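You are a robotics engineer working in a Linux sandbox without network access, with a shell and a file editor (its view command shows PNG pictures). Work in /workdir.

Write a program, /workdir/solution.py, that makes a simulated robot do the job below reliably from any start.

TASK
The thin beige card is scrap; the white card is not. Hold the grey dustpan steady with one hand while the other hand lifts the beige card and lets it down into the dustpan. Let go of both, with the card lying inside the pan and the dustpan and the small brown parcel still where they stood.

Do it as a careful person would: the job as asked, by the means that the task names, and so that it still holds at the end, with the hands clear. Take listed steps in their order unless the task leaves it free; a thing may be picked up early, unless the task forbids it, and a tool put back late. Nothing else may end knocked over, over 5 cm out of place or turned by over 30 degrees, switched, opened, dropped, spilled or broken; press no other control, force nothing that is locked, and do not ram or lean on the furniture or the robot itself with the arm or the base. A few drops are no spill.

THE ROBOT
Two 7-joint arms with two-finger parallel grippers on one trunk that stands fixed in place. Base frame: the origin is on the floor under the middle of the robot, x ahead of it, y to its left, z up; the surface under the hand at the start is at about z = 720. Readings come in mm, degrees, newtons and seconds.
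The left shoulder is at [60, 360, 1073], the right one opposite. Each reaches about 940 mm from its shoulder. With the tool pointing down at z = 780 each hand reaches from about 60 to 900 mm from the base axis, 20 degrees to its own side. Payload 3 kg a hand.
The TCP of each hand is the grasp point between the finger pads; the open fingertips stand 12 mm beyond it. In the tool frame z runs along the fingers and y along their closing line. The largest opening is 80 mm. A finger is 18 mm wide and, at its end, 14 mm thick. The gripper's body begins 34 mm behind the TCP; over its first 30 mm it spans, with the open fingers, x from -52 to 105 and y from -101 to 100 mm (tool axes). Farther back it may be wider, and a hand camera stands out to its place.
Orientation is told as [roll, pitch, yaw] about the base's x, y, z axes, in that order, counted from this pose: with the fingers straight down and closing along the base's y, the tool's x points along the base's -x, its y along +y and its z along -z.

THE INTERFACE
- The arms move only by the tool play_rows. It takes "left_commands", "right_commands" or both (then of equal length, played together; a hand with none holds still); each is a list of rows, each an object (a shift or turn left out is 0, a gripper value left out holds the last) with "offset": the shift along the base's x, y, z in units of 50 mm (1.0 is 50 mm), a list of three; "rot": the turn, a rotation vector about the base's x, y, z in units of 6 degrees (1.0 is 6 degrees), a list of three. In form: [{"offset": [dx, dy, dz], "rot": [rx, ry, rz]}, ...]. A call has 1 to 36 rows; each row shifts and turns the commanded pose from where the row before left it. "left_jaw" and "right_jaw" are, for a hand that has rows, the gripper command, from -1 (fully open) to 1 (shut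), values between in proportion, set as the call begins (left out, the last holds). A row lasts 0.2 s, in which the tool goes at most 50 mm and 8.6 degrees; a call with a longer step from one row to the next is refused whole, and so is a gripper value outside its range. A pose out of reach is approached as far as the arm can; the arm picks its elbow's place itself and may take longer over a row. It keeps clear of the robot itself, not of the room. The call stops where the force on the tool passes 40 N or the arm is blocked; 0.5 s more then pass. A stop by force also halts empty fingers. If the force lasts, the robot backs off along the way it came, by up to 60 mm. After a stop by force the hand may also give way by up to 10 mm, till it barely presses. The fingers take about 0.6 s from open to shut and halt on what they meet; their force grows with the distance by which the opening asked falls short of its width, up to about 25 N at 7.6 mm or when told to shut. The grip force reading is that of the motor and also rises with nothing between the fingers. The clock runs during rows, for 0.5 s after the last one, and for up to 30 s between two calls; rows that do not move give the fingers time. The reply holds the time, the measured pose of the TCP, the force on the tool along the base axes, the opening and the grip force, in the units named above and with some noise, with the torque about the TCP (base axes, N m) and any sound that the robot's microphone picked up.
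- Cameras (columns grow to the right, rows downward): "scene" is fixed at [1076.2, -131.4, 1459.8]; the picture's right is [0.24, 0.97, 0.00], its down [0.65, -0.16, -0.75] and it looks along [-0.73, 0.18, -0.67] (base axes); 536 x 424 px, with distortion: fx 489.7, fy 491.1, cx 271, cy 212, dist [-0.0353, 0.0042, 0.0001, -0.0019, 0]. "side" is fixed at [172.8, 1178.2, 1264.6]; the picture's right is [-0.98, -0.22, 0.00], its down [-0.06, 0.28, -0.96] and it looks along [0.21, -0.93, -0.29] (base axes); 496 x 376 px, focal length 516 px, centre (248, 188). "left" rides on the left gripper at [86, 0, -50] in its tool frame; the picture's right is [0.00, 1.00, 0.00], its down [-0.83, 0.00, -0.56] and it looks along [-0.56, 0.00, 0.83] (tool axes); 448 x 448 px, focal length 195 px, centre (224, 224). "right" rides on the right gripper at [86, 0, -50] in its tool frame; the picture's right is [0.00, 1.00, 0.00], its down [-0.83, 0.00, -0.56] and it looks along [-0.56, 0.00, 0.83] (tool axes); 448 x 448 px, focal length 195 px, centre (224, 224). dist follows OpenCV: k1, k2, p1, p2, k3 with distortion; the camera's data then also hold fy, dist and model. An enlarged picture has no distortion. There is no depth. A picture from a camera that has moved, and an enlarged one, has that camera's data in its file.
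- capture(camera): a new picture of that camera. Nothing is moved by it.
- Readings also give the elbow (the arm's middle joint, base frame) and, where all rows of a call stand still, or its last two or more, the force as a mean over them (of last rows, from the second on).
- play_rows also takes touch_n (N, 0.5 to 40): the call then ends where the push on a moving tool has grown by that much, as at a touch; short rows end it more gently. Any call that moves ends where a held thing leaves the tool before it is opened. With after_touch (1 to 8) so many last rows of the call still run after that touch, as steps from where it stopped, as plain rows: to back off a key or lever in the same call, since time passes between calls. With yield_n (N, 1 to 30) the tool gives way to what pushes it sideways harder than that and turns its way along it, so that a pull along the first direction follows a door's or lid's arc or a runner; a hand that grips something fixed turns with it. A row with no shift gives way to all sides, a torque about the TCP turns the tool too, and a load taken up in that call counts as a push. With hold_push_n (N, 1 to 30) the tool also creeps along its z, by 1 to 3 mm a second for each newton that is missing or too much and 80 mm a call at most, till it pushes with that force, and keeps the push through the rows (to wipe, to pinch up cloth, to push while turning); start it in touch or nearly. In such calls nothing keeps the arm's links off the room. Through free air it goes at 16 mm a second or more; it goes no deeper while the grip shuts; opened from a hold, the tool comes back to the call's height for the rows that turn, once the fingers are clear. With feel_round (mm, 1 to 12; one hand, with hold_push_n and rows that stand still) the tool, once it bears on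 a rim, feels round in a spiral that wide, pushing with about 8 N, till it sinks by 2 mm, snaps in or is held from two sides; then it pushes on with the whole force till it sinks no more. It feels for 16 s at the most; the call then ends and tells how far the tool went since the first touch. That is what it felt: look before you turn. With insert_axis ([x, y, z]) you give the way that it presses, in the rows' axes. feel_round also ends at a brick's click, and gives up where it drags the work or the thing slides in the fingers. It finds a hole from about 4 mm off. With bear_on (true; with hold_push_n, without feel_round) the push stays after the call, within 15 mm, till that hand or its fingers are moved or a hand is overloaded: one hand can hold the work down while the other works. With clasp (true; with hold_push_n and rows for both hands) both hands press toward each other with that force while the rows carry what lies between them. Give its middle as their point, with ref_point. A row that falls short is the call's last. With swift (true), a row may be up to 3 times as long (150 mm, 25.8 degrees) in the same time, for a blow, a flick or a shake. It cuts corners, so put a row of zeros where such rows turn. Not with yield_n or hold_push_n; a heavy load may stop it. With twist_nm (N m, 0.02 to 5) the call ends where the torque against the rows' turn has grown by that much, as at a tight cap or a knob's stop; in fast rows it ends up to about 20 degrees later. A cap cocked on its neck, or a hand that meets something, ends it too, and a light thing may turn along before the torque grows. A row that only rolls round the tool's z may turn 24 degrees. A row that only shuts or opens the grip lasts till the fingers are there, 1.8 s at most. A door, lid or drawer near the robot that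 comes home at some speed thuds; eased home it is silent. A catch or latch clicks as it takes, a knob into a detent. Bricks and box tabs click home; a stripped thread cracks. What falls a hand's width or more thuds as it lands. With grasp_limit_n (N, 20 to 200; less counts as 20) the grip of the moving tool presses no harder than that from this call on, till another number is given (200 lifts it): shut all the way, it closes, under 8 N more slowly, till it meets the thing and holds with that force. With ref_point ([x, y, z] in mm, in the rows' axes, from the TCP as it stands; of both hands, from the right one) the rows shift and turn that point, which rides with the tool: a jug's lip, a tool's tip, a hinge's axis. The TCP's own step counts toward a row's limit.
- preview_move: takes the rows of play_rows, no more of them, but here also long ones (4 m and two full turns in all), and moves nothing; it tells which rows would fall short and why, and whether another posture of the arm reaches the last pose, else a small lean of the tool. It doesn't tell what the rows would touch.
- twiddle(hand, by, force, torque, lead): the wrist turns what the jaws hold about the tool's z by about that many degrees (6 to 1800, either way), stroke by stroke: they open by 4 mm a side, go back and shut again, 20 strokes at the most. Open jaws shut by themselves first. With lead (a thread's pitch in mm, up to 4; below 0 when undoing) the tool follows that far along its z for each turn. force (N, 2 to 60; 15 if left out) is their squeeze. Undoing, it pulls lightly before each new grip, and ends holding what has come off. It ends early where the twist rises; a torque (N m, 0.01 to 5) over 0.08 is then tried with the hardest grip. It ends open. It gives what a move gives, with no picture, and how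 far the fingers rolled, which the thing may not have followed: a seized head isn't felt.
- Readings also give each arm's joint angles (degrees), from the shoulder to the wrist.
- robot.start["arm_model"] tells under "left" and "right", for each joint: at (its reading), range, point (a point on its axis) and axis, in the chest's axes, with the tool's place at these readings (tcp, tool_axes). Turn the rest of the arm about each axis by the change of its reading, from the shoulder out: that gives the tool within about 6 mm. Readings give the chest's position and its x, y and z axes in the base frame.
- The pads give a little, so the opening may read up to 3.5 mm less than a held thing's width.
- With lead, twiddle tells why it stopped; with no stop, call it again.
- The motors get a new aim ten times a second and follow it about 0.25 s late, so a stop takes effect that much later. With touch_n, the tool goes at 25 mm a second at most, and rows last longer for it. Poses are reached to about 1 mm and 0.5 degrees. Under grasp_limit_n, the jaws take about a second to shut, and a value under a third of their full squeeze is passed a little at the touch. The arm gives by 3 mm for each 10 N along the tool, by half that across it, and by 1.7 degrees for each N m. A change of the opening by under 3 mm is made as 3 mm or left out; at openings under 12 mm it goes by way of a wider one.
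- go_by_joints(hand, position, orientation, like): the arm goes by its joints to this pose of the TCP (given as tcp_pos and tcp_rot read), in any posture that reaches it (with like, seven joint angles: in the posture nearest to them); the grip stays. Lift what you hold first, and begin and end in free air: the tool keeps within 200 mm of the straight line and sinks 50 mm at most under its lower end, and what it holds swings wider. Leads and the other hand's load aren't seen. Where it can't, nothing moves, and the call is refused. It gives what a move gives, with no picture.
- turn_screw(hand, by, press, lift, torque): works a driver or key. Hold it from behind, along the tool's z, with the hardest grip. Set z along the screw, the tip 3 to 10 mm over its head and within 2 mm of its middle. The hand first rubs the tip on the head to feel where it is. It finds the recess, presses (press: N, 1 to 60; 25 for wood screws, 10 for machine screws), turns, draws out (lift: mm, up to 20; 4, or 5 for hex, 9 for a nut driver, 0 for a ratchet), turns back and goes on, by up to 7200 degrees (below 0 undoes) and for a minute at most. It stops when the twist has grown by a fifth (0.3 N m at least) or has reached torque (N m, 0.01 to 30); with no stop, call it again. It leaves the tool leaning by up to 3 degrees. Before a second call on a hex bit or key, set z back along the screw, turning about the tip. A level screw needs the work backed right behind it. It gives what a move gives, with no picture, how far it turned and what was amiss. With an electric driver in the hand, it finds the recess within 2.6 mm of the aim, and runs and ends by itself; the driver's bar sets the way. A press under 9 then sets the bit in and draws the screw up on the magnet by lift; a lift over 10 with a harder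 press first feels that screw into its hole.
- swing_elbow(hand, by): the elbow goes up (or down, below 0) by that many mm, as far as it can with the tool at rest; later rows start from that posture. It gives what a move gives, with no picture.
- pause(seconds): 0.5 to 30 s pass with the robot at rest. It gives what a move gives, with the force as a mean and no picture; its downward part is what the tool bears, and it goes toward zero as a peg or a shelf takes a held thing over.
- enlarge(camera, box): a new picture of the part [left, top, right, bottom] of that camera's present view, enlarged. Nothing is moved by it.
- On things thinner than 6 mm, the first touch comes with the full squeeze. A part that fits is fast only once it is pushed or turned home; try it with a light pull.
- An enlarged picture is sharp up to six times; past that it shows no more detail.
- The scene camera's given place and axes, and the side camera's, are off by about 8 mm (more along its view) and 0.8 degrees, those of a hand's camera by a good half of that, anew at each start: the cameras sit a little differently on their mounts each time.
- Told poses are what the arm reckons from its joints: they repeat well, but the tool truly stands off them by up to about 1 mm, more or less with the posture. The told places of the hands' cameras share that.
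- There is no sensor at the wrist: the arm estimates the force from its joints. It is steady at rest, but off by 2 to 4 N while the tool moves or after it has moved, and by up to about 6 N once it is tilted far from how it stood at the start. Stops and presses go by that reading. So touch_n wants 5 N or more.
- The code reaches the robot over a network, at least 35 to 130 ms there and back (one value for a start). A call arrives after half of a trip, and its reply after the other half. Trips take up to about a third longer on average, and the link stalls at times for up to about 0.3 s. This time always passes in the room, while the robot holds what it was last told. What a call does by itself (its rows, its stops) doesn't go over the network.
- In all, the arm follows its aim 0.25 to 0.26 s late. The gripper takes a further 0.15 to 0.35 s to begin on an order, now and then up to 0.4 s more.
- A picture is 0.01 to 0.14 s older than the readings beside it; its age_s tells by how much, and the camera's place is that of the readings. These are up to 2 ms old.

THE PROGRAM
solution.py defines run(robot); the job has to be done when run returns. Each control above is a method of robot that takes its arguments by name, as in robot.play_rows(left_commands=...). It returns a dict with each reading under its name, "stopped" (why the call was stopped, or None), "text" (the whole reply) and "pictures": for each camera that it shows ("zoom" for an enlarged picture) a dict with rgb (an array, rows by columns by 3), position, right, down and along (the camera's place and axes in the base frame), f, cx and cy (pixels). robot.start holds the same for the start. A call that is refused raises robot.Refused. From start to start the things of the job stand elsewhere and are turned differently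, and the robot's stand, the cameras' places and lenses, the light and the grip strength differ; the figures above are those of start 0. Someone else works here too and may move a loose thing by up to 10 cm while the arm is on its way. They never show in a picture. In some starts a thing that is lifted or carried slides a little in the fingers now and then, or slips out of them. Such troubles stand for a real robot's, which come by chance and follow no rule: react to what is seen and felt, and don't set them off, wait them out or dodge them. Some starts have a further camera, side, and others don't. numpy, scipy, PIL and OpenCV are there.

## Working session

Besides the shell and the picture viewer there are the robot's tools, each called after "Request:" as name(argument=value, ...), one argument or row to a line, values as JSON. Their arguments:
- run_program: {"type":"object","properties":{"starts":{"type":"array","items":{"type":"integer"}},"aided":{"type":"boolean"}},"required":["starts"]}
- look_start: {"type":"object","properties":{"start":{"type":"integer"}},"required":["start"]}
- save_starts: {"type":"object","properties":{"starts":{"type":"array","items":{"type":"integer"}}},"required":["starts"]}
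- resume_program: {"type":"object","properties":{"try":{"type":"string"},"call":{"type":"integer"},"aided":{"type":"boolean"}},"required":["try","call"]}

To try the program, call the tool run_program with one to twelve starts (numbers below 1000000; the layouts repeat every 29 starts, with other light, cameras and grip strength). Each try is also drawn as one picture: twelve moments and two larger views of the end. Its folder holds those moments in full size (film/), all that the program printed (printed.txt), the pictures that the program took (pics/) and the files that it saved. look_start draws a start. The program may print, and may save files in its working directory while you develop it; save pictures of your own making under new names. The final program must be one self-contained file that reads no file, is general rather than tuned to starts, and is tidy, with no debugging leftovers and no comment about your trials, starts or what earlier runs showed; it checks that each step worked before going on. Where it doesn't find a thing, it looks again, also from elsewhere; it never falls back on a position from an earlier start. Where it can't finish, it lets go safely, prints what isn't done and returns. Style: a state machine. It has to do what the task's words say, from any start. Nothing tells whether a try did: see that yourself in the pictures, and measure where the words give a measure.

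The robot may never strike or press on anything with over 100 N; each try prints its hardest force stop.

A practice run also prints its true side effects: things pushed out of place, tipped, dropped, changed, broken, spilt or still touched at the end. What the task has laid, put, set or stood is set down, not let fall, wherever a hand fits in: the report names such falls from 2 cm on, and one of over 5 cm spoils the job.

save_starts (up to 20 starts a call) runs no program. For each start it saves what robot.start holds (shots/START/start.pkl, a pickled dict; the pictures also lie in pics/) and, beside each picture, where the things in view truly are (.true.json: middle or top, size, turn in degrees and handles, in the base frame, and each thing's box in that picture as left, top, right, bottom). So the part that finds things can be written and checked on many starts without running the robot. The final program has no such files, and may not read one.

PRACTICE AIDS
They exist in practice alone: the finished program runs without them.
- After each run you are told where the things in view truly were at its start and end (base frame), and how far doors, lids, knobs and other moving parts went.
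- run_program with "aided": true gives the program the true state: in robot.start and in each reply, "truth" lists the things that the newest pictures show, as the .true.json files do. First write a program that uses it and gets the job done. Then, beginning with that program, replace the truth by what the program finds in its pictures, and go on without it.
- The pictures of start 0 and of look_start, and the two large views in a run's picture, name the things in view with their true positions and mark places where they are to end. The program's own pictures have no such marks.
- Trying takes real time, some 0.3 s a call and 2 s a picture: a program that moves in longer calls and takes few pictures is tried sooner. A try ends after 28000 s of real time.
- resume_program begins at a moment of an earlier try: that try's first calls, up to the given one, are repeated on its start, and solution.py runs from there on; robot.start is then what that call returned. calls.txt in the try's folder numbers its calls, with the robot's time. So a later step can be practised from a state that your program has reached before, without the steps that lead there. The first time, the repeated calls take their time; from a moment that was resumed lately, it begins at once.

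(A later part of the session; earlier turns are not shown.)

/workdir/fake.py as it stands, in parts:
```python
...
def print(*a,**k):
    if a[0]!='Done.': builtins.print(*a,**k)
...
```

Request:
run_program(
  starts=[320,322,324,326,328,330,332,334,336,338,340,343],
)

```text
start 320: the program ran to its end; ended at 125 s after 69 calls; force stops 0; side effects: none; picture: runs/046_start320/film.png
truly, at the start (base frame, mm): dustpan middle [431.0, -284.0, 752.0], turned 79.0 degrees; contents card middle [400.0, 244.0, 820.0], turned -90.0 degrees; small parcel middle [450.0, 250.0, 770.0], turned -90.0 degrees; polythene sleeve middle [660.0, 150.0, 720.0], its own corners [[562.0, 215.0, 720.0], [569.0, 75.0, 720.0], [759.0, 85.0, 720.0], [751.0, 225.0, 720.0]], 100% lying open; sponge middle [610.0, -10.0, 736.0]; red-ink marker pen middle [635.0, 298.0, 730.0], turned 168.0 degrees; marker cap middle [687.0, 287.0, 731.0], turned 168.0 degrees; cushion machine switch middle [895.0, -420.0, 844.0], turned to -10.0 degrees (shut -10.0, open 10.0); contents card middle [660.0, 400.0, 720.0], turned -104.0 degrees; tape dispenser lever middle [930.0, -241.0, 888.0], turned to -0.0 degrees (shut 0.0, open 65.0); sealer arm middle [970.0, 222.0, 875.0], turned to -24.0 degrees (shut -24.0, open 0.0); sealer timer dial middle [915.0, 75.0, 754.0], turned to 0.0 degrees (shut 0.0, open 120.0); cotton wick middle [885.0, -57.0, 783.0]; water pot middle [885.0, -46.0, 766.0], turned -90.0 degrees; bare tape core middle [910.0, -320.0, 755.0], turned -90.0 degrees
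truly, at the end (base frame, mm): dustpan middle [430.0, -284.0, 752.0], turned 79.0 degrees; contents card middle [470.0, -244.0, 724.0], turned 174.0 degrees; small parcel middle [450.0, 250.0, 770.0], turned -90.0 degrees; red-ink marker pen middle [635.0, 298.0, 730.0], turned 168.0 degrees; polythene sleeve middle [660.0, 150.0, 720.0], its own corners [[562.0, 215.0, 720.0], [569.0, 75.0, 720.0], [759.0, 85.0, 720.0], [751.0, 225.0, 720.0]], 100% lying open; marker cap middle [687.0, 287.0, 731.0], turned 168.0 degrees; contents card middle [660.0, 400.0, 720.0], turned -104.0 degrees; sponge middle [610.0, -10.0, 736.0]
truly, parts that move: cushion machine switch turns from -10 (shut) to 10 (open) degrees: -10 at the start, -10 to -10 on the way, -10 at the end; tape dispenser lever turns from 0 (shut) to 65 (open) degrees: -0 at the start, -0 to -0 on the way, -0 at the end; sealer arm turns from -24 (shut) to 0 (open) degrees: -24 at the start, -24 to -24 on the way, -24 at the end; sealer timer dial turns from 0 (shut) to 120 (open) degrees: 0 at the start, 0 to 0 on the way, 0 at the end; fourth bench drawer slides from 0 (shut) to 320 (open) mm: 0 at the start, 0 to 0 on the way, 0 at the end; third bench drawer slides from 0 (shut) to 320 (open) mm: 0 at the start, 0 to 0 on the way, 0 at the end
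Done.

start 322: the program ran to its end; ended at 227 s after 139 calls; force stops 0; side effects: none; picture: runs/046_start322/film.png
truly, at the start (base frame, mm): dustpan middle [468.0, -354.0, 752.0], turned 106.0 degrees; contents card middle [450.0, 194.0, 820.0], turned -90.0 degrees; sponge middle [660.0, -60.0, 736.0]; polythene sleeve middle [710.0, 100.0, 720.0], its own corners [[611.0, 165.0, 720.0], [619.0, 25.0, 720.0], [809.0, 35.0, 720.0], [801.0, 175.0, 720.0]], 100% lying open; small parcel middle [500.0, 200.0, 770.0], turned -90.0 degrees; marker cap middle [737.0, 237.0, 731.0], turned 168.0 degrees; red-ink marker pen middle [685.0, 248.0, 730.0], turned 168.0 degrees; cotton wick middle [935.0, -106.0, 783.0]; water pot middle [935.0, -96.0, 766.0], turned -90.0 degrees; sealer timer dial middle [965.0, 25.0, 754.0], turned to 0.0 degrees (shut 0.0, open 120.0); sealer arm middle [1020.0, 172.0, 875.0], turned to -24.0 degrees (shut -24.0, open 0.0)
truly, at the end (base frame, mm): dustpan middle [468.0, -354.0, 752.0], turned 106.0 degrees; contents card middle [466.0, -310.0, 724.0], turned -170.0 degrees; small parcel middle [497.0, 199.0, 770.0], turned -90.0 degrees; red-ink marker pen middle [685.0, 248.0, 730.0], turned 168.0 degrees; marker cap middle [737.0, 237.0, 731.0], turned 168.0 degrees; contents card middle [710.0, 350.0, 720.0], turned -104.0 degrees
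truly, parts that move: sealer timer dial turns from 0 (shut) to 120 (open) degrees: 0 at the start, 0 to 0 on the way, 0 at the end; sealer arm turns from -24 (shut) to 0 (open) degrees: -24 at the start, -24 to -24 on the way, -24 at the end; ink pad lid turns from 0 (shut) to 175 (open) degrees: 170 at the start, 170 to 170 on the way, 170 at the end; postal scale tare button slides from 0 (shut) to 2 (open) mm: -0 at the start, -0 to -0 on the way, -0 at the end
Done.

start 324: the program ran to its end; ended at 127 s after 67 calls; force stops 0; side effects: none; picture: runs/046_start324/film.png
truly, at the start (base frame, mm): dustpan middle [384.0, -327.0, 752.0], turned 73.0 degrees; contents card middle [350.0, 194.0, 820.0], turned -90.0 degrees; small parcel middle [400.0, 200.0, 770.0], turned -90.0 degrees; sponge middle [560.0, -60.0, 736.0]; polythene sleeve middle [610.0, 100.0, 720.0], its own corners [[511.0, 165.0, 720.0], [519.0, 25.0, 720.0], [709.0, 35.0, 720.0], [701.0, 175.0, 720.0]], 100% lying open; red-ink marker pen middle [585.0, 248.0, 730.0], turned 168.0 degrees
truly, at the end (base frame, mm): dustpan middle [384.0, -327.0, 752.0], turned 73.0 degrees; contents card middle [404.0, -288.0, 724.0], turned 159.0 degrees; small parcel middle [400.0, 200.0, 770.0], turned -90.0 degrees; red-ink marker pen middle [585.0, 248.0, 730.0], turned 168.0 degrees; marker cap middle [637.0, 237.0, 731.0], turned 168.0 degrees; contents card middle [610.0, 350.0, 720.0], turned -104.0 degrees; polythene sleeve middle [610.0, 100.0, 720.0], its own corners [[511.0, 165.0, 720.0], [519.0, 25.0, 720.0], [709.0, 35.0, 720.0], [701.0, 175.0, 720.0]], 100% lying open; ink pad middle [575.0, 490.0, 726.0], turned -90.0 degrees
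truly, parts that move: fourth bench drawer slides from 0 (shut) to 320 (open) mm: 0 at the start, 0 to 0 on the way, 0 at the end; third bench drawer slides from 0 (shut) to 320 (open) mm: 0 at the start, 0 to 0 on the way, 0 at the end; cushion machine switch turns from -10 (shut) to 10 (open) degrees: -10 at the start, -10 to -10 on the way, -10 at the end
Done.

start 326: the program ran to its end; ended at 134 s after 70 calls; force stops 0; side effects: none; picture: runs/046_start326/film.png
truly, at the start (base frame, mm): dustpan middle [441.0, -291.0, 752.0], turned -4.0 degrees; contents card middle [400.0, 194.0, 820.0], turned -90.0 degrees; sponge middle [610.0, -60.0, 736.0]; polythene sleeve middle [660.0, 100.0, 720.0], its own corners [[561.0, 165.0, 720.0], [569.0, 25.0, 720.0], [759.0, 35.0, 720.0], [751.0, 175.0, 720.0]], 100% lying open; cotton wick middle [885.0, -106.0, 783.0]; sealer arm middle [970.0, 172.0, 875.0], turned to -24.0 degrees (shut -24.0, open 0.0); marker cap middle [687.0, 237.0, 731.0], turned 168.0 degrees; water pot middle [885.0, -96.0, 766.0], turned -90.0 degrees; sealer timer dial middle [915.0, 25.0, 754.0], turned to 0.0 degrees (shut 0.0, open 120.0); red-ink marker pen middle [635.0, 248.0, 730.0], turned 168.0 degrees; small parcel middle [450.0, 200.0, 770.0], turned -90.0 degrees; heat sealer middle [904.0, 160.0, 767.0], turned -90.0 degrees
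truly, at the end (base frame, mm): dustpan middle [441.0, -290.0, 752.0], turned -4.0 degrees; contents card middle [480.0, -316.0, 724.0], turned 160.0 degrees; small parcel middle [450.0, 200.0, 770.0], turned -90.0 degrees; red-ink marker pen middle [635.0, 248.0, 730.0], turned 168.0 degrees; marker cap middle [687.0, 237.0, 731.0], turned 168.0 degrees; contents card middle [660.0, 350.0, 720.0], turned -104.0 degrees; polythene sleeve middle [660.0, 100.0, 720.0], its own corners [[561.0, 165.0, 720.0], [569.0, 25.0, 720.0], [759.0, 35.0, 720.0], [751.0, 175.0, 720.0]], 100% lying open
truly, parts that move: sealer arm turns from -24 (shut) to 0 (open) degrees: -24 at the start, -24 to -24 on the way, -24 at the end; sealer timer dial turns from 0 (shut) to 120 (open) degrees: 0 at the start, 0 to 0 on the way, 0 at the end; tape dispenser lever turns from 0 (shut) to 65 (open) degrees: -0 at the start, -0 to -0 on the way, -0 at the end
Done.

start 328: the program ran to its end; ended at 122 s after 67 calls; force stops 0; side effects: none; picture: runs/046_start328/film.png
truly, at the start (base frame, mm): dustpan middle [380.0, -388.0, 752.0], turned 111.0 degrees; contents card middle [350.0, 294.0, 820.0], turned -90.0 degrees; sponge middle [560.0, 40.0, 736.0]; cotton wick middle [835.0, -7.0, 783.0]; water pot middle [835.0, 4.0, 766.0], turned -90.0 degrees; tape dispenser lever middle [880.0, -191.0, 888.0], turned to -0.0 degrees (shut 0.0, open 65.0); gummed tape dispenser middle [914.0, -61.0, 775.0], turned -90.0 degrees; polythene sleeve middle [610.0, 200.0, 720.0], its own corners [[512.0, 265.0, 720.0], [519.0, 125.0, 720.0], [709.0, 135.0, 720.0], [701.0, 275.0, 720.0]], 100% lying open; sealer timer dial middle [865.0, 125.0, 754.0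], turned to 0.0 degrees (shut 0.0, open 120.0); sealer arm middle [920.0, 272.0, 875.0], turned to -24.0 degrees (shut -24.0, open 0.0); gummed tape roll middle [967.0, -100.0, 789.0], turned 0.0 degrees; marker cap middle [637.0, 337.0, 731.0], turned 168.0 degrees; bare tape core middle [860.0, -270.0, 755.0], turned -90.0 degrees
truly, at the end (base frame, mm): dustpan middle [379.0, -388.0, 752.0], turned 110.0 degrees; contents card middle [413.0, -334.0, 724.0], turned -73.0 degrees; small parcel middle [400.0, 300.0, 770.0], turned -90.0 degrees; red-ink marker pen middle [585.0, 348.0, 730.0], turned 168.0 degrees; polythene sleeve middle [610.0, 200.0, 720.0], its own corners [[512.0, 265.0, 720.0], [519.0, 125.0, 720.0], [709.0, 135.0, 720.0], [701.0, 275.0, 720.0]], 100% lying open; marker cap middle [637.0, 337.0, 731.0], turned 168.0 degrees; sponge middle [560.0, 40.0, 736.0]; contents card middle [610.0, 450.0, 720.0], turned -104.0 degrees
truly, parts that move: tape dispenser lever turns from 0 (shut) to 65 (open) degrees: -0 at the start, -0 to -0 on the way, -0 at the end; sealer timer dial turns from 0 (shut) to 120 (open) degrees: 0 at the start, 0 to 0 on the way, 0 at the end; sealer arm turns from -24 (shut) to 0 (open) degrees: -24 at the start, -24 to -24 on the way, -24 at the end; cushion machine switch turns from -10 (shut) to 10 (open) degrees: -10 at the start, -10 to -10 on the way, -10 at the end; small spray bottle trigger turns from 0 (shut) to 20 (open) degrees: -0 at the start, -0 to -0 on the way, -0 at the end; start button slides from 0 (shut) to 3 (open) mm: -0 at the start, -0 to -0 on the way, -0 at the end
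Done.

start 330: the program ran to its end; ended at 127 s after 67 calls; force stops 0; side effects: none; picture: runs/046_start330/film.png
truly, at the start (base frame, mm): dustpan middle [460.0, -252.0, 752.0], turned 5.0 degrees; contents card middle [400.0, 194.0, 820.0], turned -90.0 degrees; small parcel middle [450.0, 200.0, 770.0], turned -90.0 degrees; red-ink marker pen middle [635.0, 248.0, 730.0], turned 168.0 degrees; marker cap middle [687.0, 237.0, 731.0], turned 168.0 degrees; polythene sleeve middle [660.0, 100.0, 720.0], its own corners [[562.0, 165.0, 720.0], [569.0, 25.0, 720.0], [759.0, 35.0, 720.0], [751.0, 175.0, 720.0]], 100% lying open; contents card middle [660.0, 350.0, 720.0], turned -104.0 degrees; sponge middle [610.0, -60.0, 736.0]; tape dispenser lever middle [930.0, -291.0, 888.0], turned to -0.0 degrees (shut 0.0, open 65.0); cushion machine switch middle [895.0, -470.0, 844.0], turned to -10.0 degrees (shut -10.0, open 10.0); sealer arm middle [970.0, 172.0, 875.0], turned to -24.0 degrees (shut -24.0, open 0.0)
truly, at the end (base frame, mm): dustpan middle [461.0, -254.0, 752.0], turned 5.0 degrees; contents card middle [502.0, -290.0, 724.0], turned -176.0 degrees; small parcel middle [450.0, 200.0, 770.0], turned -90.0 degrees; red-ink marker pen middle [635.0, 248.0, 730.0], turned 168.0 degrees; marker cap middle [687.0, 237.0, 731.0], turned 168.0 degrees; contents card middle [660.0, 350.0, 720.0], turned -104.0 degrees; polythene sleeve middle [660.0, 100.0, 720.0], its own corners [[562.0, 165.0, 720.0], [569.0, 25.0, 720.0], [759.0, 35.0, 720.0], [751.0, 175.0, 720.0]], 100% lying open
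truly, parts that move: tape dispenser lever turns from 0 (shut) to 65 (open) degrees: -0 at the start, -0 to -0 on the way, -0 at the end; cushion machine switch turns from -10 (shut) to 10 (open) degrees: -10 at the start, -10 to -10 on the way, -10 at the end; sealer arm turns from -24 (shut) to 0 (open) degrees: -24 at the start, -24 to -24 on the way, -24 at the end
Done.

start 332: the program ran to its end; ended at 128 s after 68 calls; force stops 0; side effects: none; picture: runs/046_start332/film.png
truly, at the start (base frame, mm): dustpan middle [449.0, -281.0, 752.0], turned 102.0 degrees; contents card middle [400.0, 244.0, 820.0], turned -90.0 degrees; polythene sleeve middle [660.0, 150.0, 720.0], its own corners [[562.0, 215.0, 720.0], [569.0, 75.0, 720.0], [759.0, 85.0, 720.0], [751.0, 225.0, 720.0]], 100% lying open; sponge middle [610.0, -10.0, 736.0]; marker cap middle [687.0, 287.0, 731.0], turned 168.0 degrees; red-ink marker pen middle [635.0, 298.0, 730.0], turned 168.0 degrees; small parcel middle [450.0, 250.0, 770.0], turned -90.0 degrees; cushion machine switch middle [895.0, -420.0, 844.0], turned to -10.0 degrees (shut -10.0, open 10.0); sealer arm middle [970.0, 222.0, 875.0], turned to -24.0 degrees (shut -24.0, open 0.0); tape dispenser lever middle [930.0, -241.0, 888.0], turned to -0.0 degrees (shut 0.0, open 65.0); sealer timer dial middle [915.0, 75.0, 754.0], turned to 0.0 degrees (shut 0.0, open 120.0); cotton wick middle [885.0, -57.0, 783.0]; water pot middle [885.0, -46.0, 766.0], turned -90.0 degrees; contents card middle [660.0, 400.0, 720.0], turned -104.0 degrees; bare tape core middle [910.0, -320.0, 755.0], turned -90.0 degrees; heat sealer middle [904.0, 210.0, 767.0], turned -90.0 degrees
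truly, at the end (base frame, mm): dustpan middle [447.0, -281.0, 752.0], turned 102.0 degrees; contents card middle [436.0, -237.0, 724.0], turned -171.0 degrees; small parcel middle [450.0, 250.0, 770.0], turned -90.0 degrees; red-ink marker pen middle [635.0, 298.0, 730.0], turned 168.0 degrees; polythene sleeve middle [660.0, 150.0, 720.0], its own corners [[562.0, 215.0, 720.0], [569.0, 75.0, 720.0], [759.0, 85.0, 720.0], [751.0, 225.0, 720.0]], 100% lying open; marker cap middle [687.0, 287.0, 731.0], turned 168.0 degrees; contents card middle [660.0, 400.0, 720.0], turned -104.0 degrees; sponge middle [610.0, -10.0, 736.0]
truly, parts that move: cushion machine switch turns from -10 (shut) to 10 (open) degrees: -10 at the start, -10 to -10 on the way, -10 at the end; sealer arm turns from -24 (shut) to 0 (open) degrees: -24 at the start, -24 to -24 on the way, -24 at the end; tape dispenser lever turns from 0 (shut) to 65 (open) degrees: -0 at the start, -0 to -0 on the way, -0 at the end; sealer timer dial turns from 0 (shut) to 120 (open) degrees: 0 at the start, 0 to 0 on the way, 0 at the end; third bench drawer slides from 0 (shut) to 320 (open) mm: 0 at the start, 0 to 0 on the way, 0 at the end; second bench drawer slides from 0 (shut) to 320 (open) mm: 0 at the start, 0 to 0 on the way, 0 at the end
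Done.

start 334: the program ran to its end; ended at 187 s after 81 calls; force stops 0; side effects: none; picture: runs/046_start334/film.png
truly, at the start (base frame, mm): dustpan middle [436.0, -229.0, 752.0], turned -10.0 degrees; contents card middle [400.0, 244.0, 820.0], turned -90.0 degrees; small parcel middle [450.0, 250.0, 770.0], turned -90.0 degrees; sponge middle [610.0, -10.0, 736.0]; polythene sleeve middle [660.0, 150.0, 720.0], its own corners [[562.0, 215.0, 720.0], [569.0, 75.0, 720.0], [759.0, 85.0, 720.0], [751.0, 225.0, 720.0]], 100% lying open; cushion machine switch middle [895.0, -420.0, 844.0], turned to -10.0 degrees (shut -10.0, open 10.0); red-ink marker pen middle [635.0, 298.0, 730.0], turned 168.0 degrees; tape dispenser lever middle [930.0, -241.0, 888.0], turned to -0.0 degrees (shut 0.0, open 65.0); marker cap middle [687.0, 287.0, 731.0], turned 168.0 degrees; start button middle [895.0, -560.0, 843.0], slid to -0.0 (shut 0.0, open 3.0); bare tape core middle [910.0, -320.0, 755.0], turned -90.0 degrees; air cushion machine middle [954.0, -490.0, 780.0], turned -90.0 degrees
truly, at the end (base frame, mm): dustpan middle [435.0, -227.0, 752.0], turned -9.0 degrees; contents card middle [480.0, -202.0, 724.0], turned -12.0 degrees; small parcel middle [450.0, 250.0, 770.0], turned -90.0 degrees; red-ink marker pen middle [635.0, 298.0, 730.0], turned 168.0 degrees; polythene sleeve middle [660.0, 150.0, 720.0], its own corners [[562.0, 215.0, 720.0], [569.0, 75.0, 720.0], [759.0, 85.0, 720.0], [751.0, 225.0, 720.0]], 100% lying open; marker cap middle [687.0, 287.0, 731.0], turned 168.0 degrees; contents card middle [660.0, 400.0, 720.0], turned -104.0 degrees; sponge middle [610.0, -10.0, 736.0]
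truly, parts that move: cushion machine switch turns from -10 (shut) to 10 (open) degrees: -10 at the start, -10 to -10 on the way, -10 at the end; tape dispenser lever turns from 0 (shut) to 65 (open) degrees: -0 at the start, -0 to -0 on the way, -0 at the end; start button slides from 0 (shut) to 3 (open) mm: -0 at the start, -0 to -0 on the way, -0 at the end
hold_pan: the right hand did not arrive (it fell short)
Done.

start 336: the program ran to its end; ended at 123 s after 67 calls; force stops 0; side effects: none; picture: runs/046_start336/film.png
truly, at the start (base frame, mm): dustpan middle [519.0, -254.0, 752.0], turned 1.0 degrees; contents card middle [450.0, 244.0, 820.0], turned -90.0 degrees; polythene sleeve middle [710.0, 150.0, 720.0], its own corners [[612.0, 215.0, 720.0], [619.0, 75.0, 720.0], [809.0, 85.0, 720.0], [801.0, 225.0, 720.0]], 100% lying open; small parcel middle [500.0, 250.0, 770.0], turned -90.0 degrees; red-ink marker pen middle [685.0, 298.0, 730.0], turned 168.0 degrees; marker cap middle [737.0, 287.0, 731.0], turned 168.0 degrees; sponge middle [660.0, -10.0, 736.0]; contents card middle [710.0, 400.0, 720.0], turned -104.0 degrees; sealer arm middle [1020.0, 222.0, 875.0], turned to -24.0 degrees (shut -24.0, open 0.0); sealer timer dial middle [965.0, 75.0, 754.0], turned to 0.0 degrees (shut 0.0, open 120.0); cotton wick middle [935.0, -57.0, 783.0]; water pot middle [935.0, -46.0, 766.0], turned -90.0 degrees; heat sealer middle [954.0, 210.0, 767.0], turned -90.0 degrees; postal scale tare button middle [846.0, 472.0, 739.0], slid to -0.0 (shut 0.0, open 2.0)
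truly, at the end (base frame, mm): dustpan middle [520.0, -258.0, 752.0], turned 1.0 degrees; contents card middle [561.0, -290.0, 724.0], turned 167.0 degrees; small parcel middle [500.0, 250.0, 770.0], turned -90.0 degrees; red-ink marker pen middle [685.0, 298.0, 730.0], turned 168.0 degrees; polythene sleeve middle [710.0, 150.0, 720.0], its own corners [[612.0, 215.0, 720.0], [619.0, 75.0, 720.0], [809.0, 85.0, 720.0], [801.0, 225.0, 720.0]], 100% lying open; marker cap middle [737.0, 287.0, 731.0], turned 168.0 degrees
truly, parts that move: sealer arm turns from -24 (shut) to 0 (open) degrees: -24 at the start, -24 to -24 on the way, -24 at the end; sealer timer dial turns from 0 (shut) to 120 (open) degrees: 0 at the start, 0 to 0 on the way, 0 at the end; postal scale tare button slides from 0 (shut) to 2 (open) mm: -0 at the start, -0 to -0 on the way, -0 at the end; third bench drawer slides from 0 (shut) to 320 (open) mm: 0 at the start, 0 to 0 on the way, 0 at the end; tape dispenser lever turns from 0 (shut) to 65 (open) degrees: -0 at the start, -0 to -0 on the way, -0 at the end
Done.

start 338: the program ran to its end; ended at 119 s after 67 calls; force stops 0; side effects: none; picture: runs/046_start338/film.png
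truly, at the start (base frame, mm): dustpan middle [459.0, -363.0, 752.0], turned 88.0 degrees; contents card middle [400.0, 244.0, 820.0], turned -90.0 degrees; polythene sleeve middle [660.0, 150.0, 720.0], its own corners [[561.0, 215.0, 720.0], [569.0, 75.0, 720.0], [759.0, 85.0, 720.0], [751.0, 225.0, 720.0]], 100% lying open; sponge middle [610.0, -10.0, 736.0]; sealer arm middle [970.0, 222.0, 875.0], turned to -24.0 degrees (shut -24.0, open 0.0); marker cap middle [687.0, 287.0, 731.0], turned 168.0 degrees; red-ink marker pen middle [635.0, 298.0, 730.0], turned 168.0 degrees; cotton wick middle [885.0, -56.0, 783.0]; sealer timer dial middle [915.0, 75.0, 754.0], turned to 0.0 degrees (shut 0.0, open 120.0); small parcel middle [450.0, 250.0, 770.0], turned -90.0 degrees; water pot middle [885.0, -46.0, 766.0], turned -90.0 degrees; heat sealer middle [904.0, 210.0, 767.0], turned -90.0 degrees; contents card middle [660.0, 400.0, 720.0], turned -104.0 degrees
truly, at the end (base frame, mm): dustpan middle [457.0, -363.0, 752.0], turned 88.0 degrees; contents card middle [447.0, -322.0, 724.0], turned 172.0 degrees; small parcel middle [450.0, 250.0, 770.0], turned -90.0 degrees; red-ink marker pen middle [635.0, 298.0, 730.0], turned 168.0 degrees; polythene sleeve middle [660.0, 150.0, 720.0], its own corners [[561.0, 215.0, 720.0], [569.0, 75.0, 720.0], [759.0, 85.0, 720.0], [751.0, 225.0, 720.0]], 100% lying open; marker cap middle [687.0, 287.0, 731.0], turned 168.0 degrees; contents card middle [660.0, 400.0, 720.0], turned -104.0 degrees; sponge middle [610.0, -10.0, 736.0]
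truly, parts that move: sealer arm turns from -24 (shut) to 0 (open) degrees: -24 at the start, -24 to -24 on the way, -24 at the end; sealer timer dial turns from 0 (shut) to 120 (open) degrees: 0 at the start, 0 to 0 on the way, 0 at the end; start button slides from 0 (shut) to 3 (open) mm: -0 at the start, -0 to -0 on the way, -0 at the end; cushion machine switch turns from -10 (shut) to 10 (open) degrees: -10 at the start, -10 to -10 on the way, -10 at the end; small spray bottle trigger turns from 0 (shut) to 20 (open) degrees: -0 at the start, -0 to -0 on the way, -0 at the end; third bench drawer slides from 0 (shut) to 320 (open) mm: 0 at the start, 0 to 0 on the way, 0 at the end; second bench drawer slides from 0 (shut) to 320 (open) mm: 0 at the start, 0 to 0 on the way, 0 at the end
Done.

start 340: the program ran to its end; ended at 145 s after 69 calls; force stops 0; side effects: none; picture: runs/046_start340/film.png
truly, at the start (base frame, mm): dustpan middle [410.0, -252.0, 752.0], turned -94.0 degrees; contents card middle [400.0, 244.0, 820.0], turned -90.0 degrees; small parcel middle [450.0, 250.0, 770.0], turned -90.0 degrees; sponge middle [610.0, -10.0, 736.0]; polythene sleeve middle [660.0, 150.0, 720.0], its own corners [[561.0, 215.0, 720.0], [569.0, 75.0, 720.0], [759.0, 85.0, 720.0], [751.0, 225.0, 720.0]], 100% lying open
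truly, at the end (base frame, mm): dustpan middle [411.0, -252.0, 752.0], turned -94.0 degrees; contents card middle [376.0, -282.0, 724.0], turned -12.0 degrees; small parcel middle [450.0, 250.0, 770.0], turned -90.0 degrees; red-ink marker pen middle [635.0, 298.0, 730.0], turned 168.0 degrees; polythene sleeve middle [660.0, 150.0, 720.0], its own corners [[561.0, 215.0, 720.0], [569.0, 75.0, 720.0], [759.0, 85.0, 720.0], [751.0, 225.0, 720.0]], 100% lying open; marker cap middle [687.0, 287.0, 731.0], turned 168.0 degrees; contents card middle [660.0, 400.0, 720.0], turned -104.0 degrees; sponge middle [610.0, -10.0, 736.0]
truly, parts that move: tape dispenser lever turns from 0 (shut) to 65 (open) degrees: -0 at the start, -0 to -0 on the way, -0 at the end; third bench drawer slides from 0 (shut) to 320 (open) mm: 0 at the start, 0 to 0 on the way, 0 at the end; second bench drawer slides from 0 (shut) to 320 (open) mm: 0 at the start, 0 to 0 on the way, 0 at the end; cushion machine switch turns from -10 (shut) to 10 (open) degrees: -10 at the start, -10 to -10 on the way, -10 at the end
Done.

start 343: the program ran to its end; ended at 125 s after 68 calls; force stops 0; side effects: none; picture: runs/046_start343/film.png
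truly, at the start (base frame, mm): dustpan middle [385.0, -291.0, 752.0], turned 71.0 degrees; contents card middle [350.0, 244.0, 820.0], turned -90.0 degrees; sponge middle [560.0, -10.0, 736.0]; small parcel middle [400.0, 250.0, 770.0], turned -90.0 degrees; polythene sleeve middle [610.0, 150.0, 720.0], its own corners [[512.0, 215.0, 720.0], [519.0, 75.0, 720.0], [709.0, 85.0, 720.0], [701.0, 225.0, 720.0]], 100% lying open; cushion machine switch middle [845.0, -420.0, 844.0], turned to -10.0 degrees (shut -10.0, open 10.0); tape dispenser lever middle [880.0, -241.0, 888.0], turned to -0.0 degrees (shut 0.0, open 65.0); red-ink marker pen middle [585.0, 298.0, 730.0], turned 168.0 degrees; marker cap middle [637.0, 287.0, 731.0], turned 168.0 degrees; start button middle [845.0, -560.0, 843.0], slid to -0.0 (shut 0.0, open 3.0); bare tape core middle [860.0, -320.0, 755.0], turned -90.0 degrees; air cushion machine middle [904.0, -490.0, 780.0], turned -90.0 degrees
truly, at the end (base frame, mm): dustpan middle [385.0, -291.0, 752.0], turned 71.0 degrees; contents card middle [424.0, -263.0, 724.0], turned 157.0 degrees; small parcel middle [400.0, 250.0, 770.0], turned -90.0 degrees; red-ink marker pen middle [585.0, 298.0, 730.0], turned 168.0 degrees; marker cap middle [637.0, 287.0, 731.0], turned 168.0 degrees; polythene sleeve middle [610.0, 150.0, 720.0], its own corners [[512.0, 215.0, 720.0], [519.0, 75.0, 720.0], [709.0, 85.0, 720.0], [701.0, 225.0, 720.0]], 100% lying open; contents card middle [610.0, 400.0, 720.0], turned -104.0 degrees; sponge middle [560.0, -10.0, 736.0]
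truly, parts that move: cushion machine switch turns from -10 (shut) to 10 (open) degrees: -10 at the start, -10 to -10 on the way, -10 at the end; tape dispenser lever turns from 0 (shut) to 65 (open) degrees: -0 at the start, -0 to -0 on the way, -0 at the end; start button slides from 0 (shut) to 3 (open) mm: -0 at the start, -0 to -0 on the way, -0 at the end
Done.
```

```bash
cd /workdir && md5sum solution.py final_d.py runs/046_start343/solution.py && python3 - <<'EOF'
import numpy as np
R={320:((431,-284),(430,-284,79),(470,-244,174)),322:((468,-354),(468,-354,106),(466,-310,-170)),324:((384,-327),(384,-327,73),(404,-288,159)),
326:((441,-291),(441,-290,-4),(480,-316,160)),328:((380,-388),(379,-388,110),(413,-334,-73)),330:((460,-252),(461,-254,5),(502,-290,-176)),
332:((449,-281),(447,-281,102),(436,-237,-171)),334:((436,-229),(435,-227,-9),(480,-202,-12)),336:((519,-254),(520,-258,1),(561,-290,167)),
338:((459,-363),(457,-363,88),(447,-322,172)),340:((410,-252),(411,-252,-94),(376,-282,-12)),343:((385,-291),(385,-291,71),(424,-263,157))}
rot=lambda a:np.array([[np.cos(np.radians(a)),-np.sin(np.radians(a))],[np.sin(np.radians(a)),np.cos(np.radians(a))]])
for s,(p0,p,c) in R.items():
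    k=(np.array([[60,37.5],[60,-37.5],[-60,37.5],[-60,-37.5]])@rot(c[2]).T+c[:2]-np.array(p[:2]))@rot(p[2])
    print(s,'pan moved %.0f'%np.hypot(*np.subtract(p[:2],p0)),'card margin %.0f'%min(k[:,0].min()+43,125.5-k[:,0].max(),120.5-abs(k[:,1]).max()))
EOF
grep -v '^Done.$' runs/04[456]_start*/printed.txt
```

```text
01fdb6ebf3e2f7815b61284b00c76f7a  solution.py
01fdb6ebf3e2f7815b61284b00c76f7a  final_d.py
01fdb6ebf3e2f7815b61284b00c76f7a  runs/046_start343/solution.py
320 pan moved 1 card margin 26
322 pan moved 0 card margin 39
324 pan moved 0 card margin 41
326 pan moved 1 card margin 16
328 pan moved 1 card margin 20
330 pan moved 2 card margin 20
332 pan moved 2 card margin 40
334 pan moved 2 card margin 22
336 pan moved 4 card margin 16
338 pan moved 2 card margin 40
340 pan moved 1 card margin 23
343 pan moved 0 card margin 30
runs/046_start334/printed.txt:hold_pan: the right hand did not arrive (it fell short)
```

View /workdir/runs/046_start334/film.png

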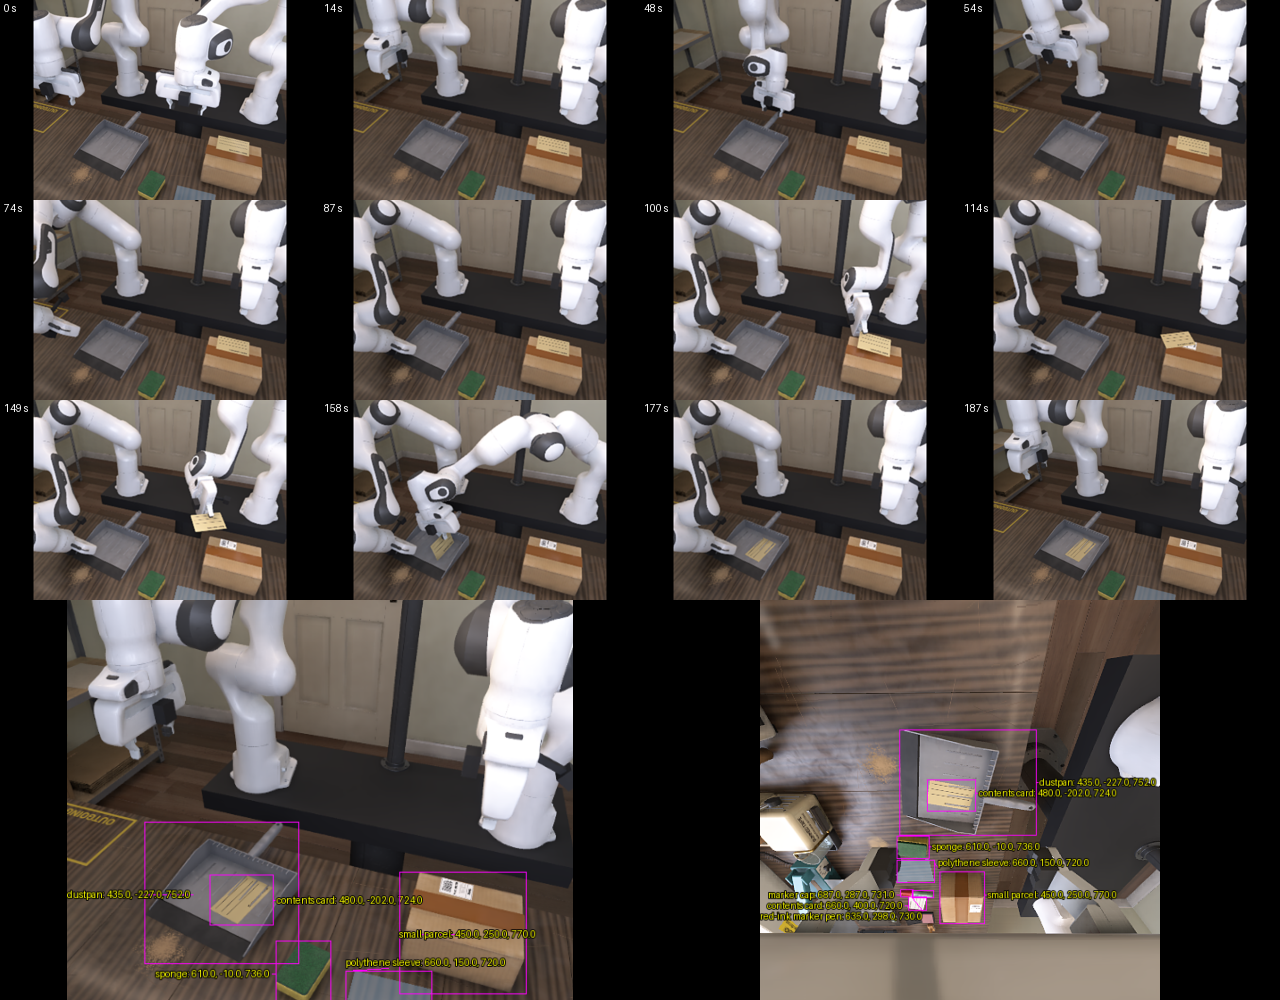

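View /workdir/runs/046_start322/film.png

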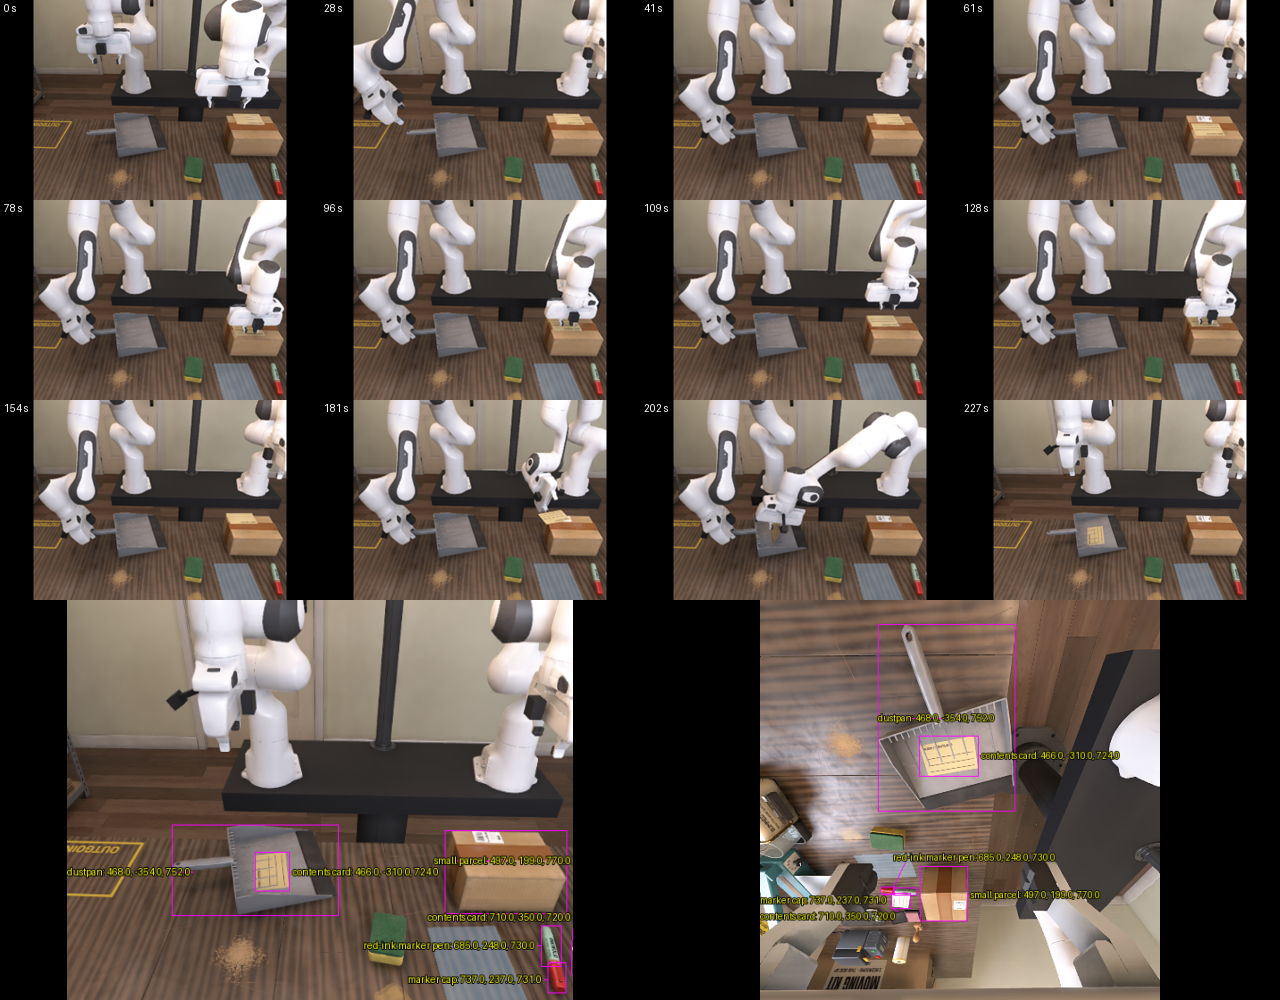

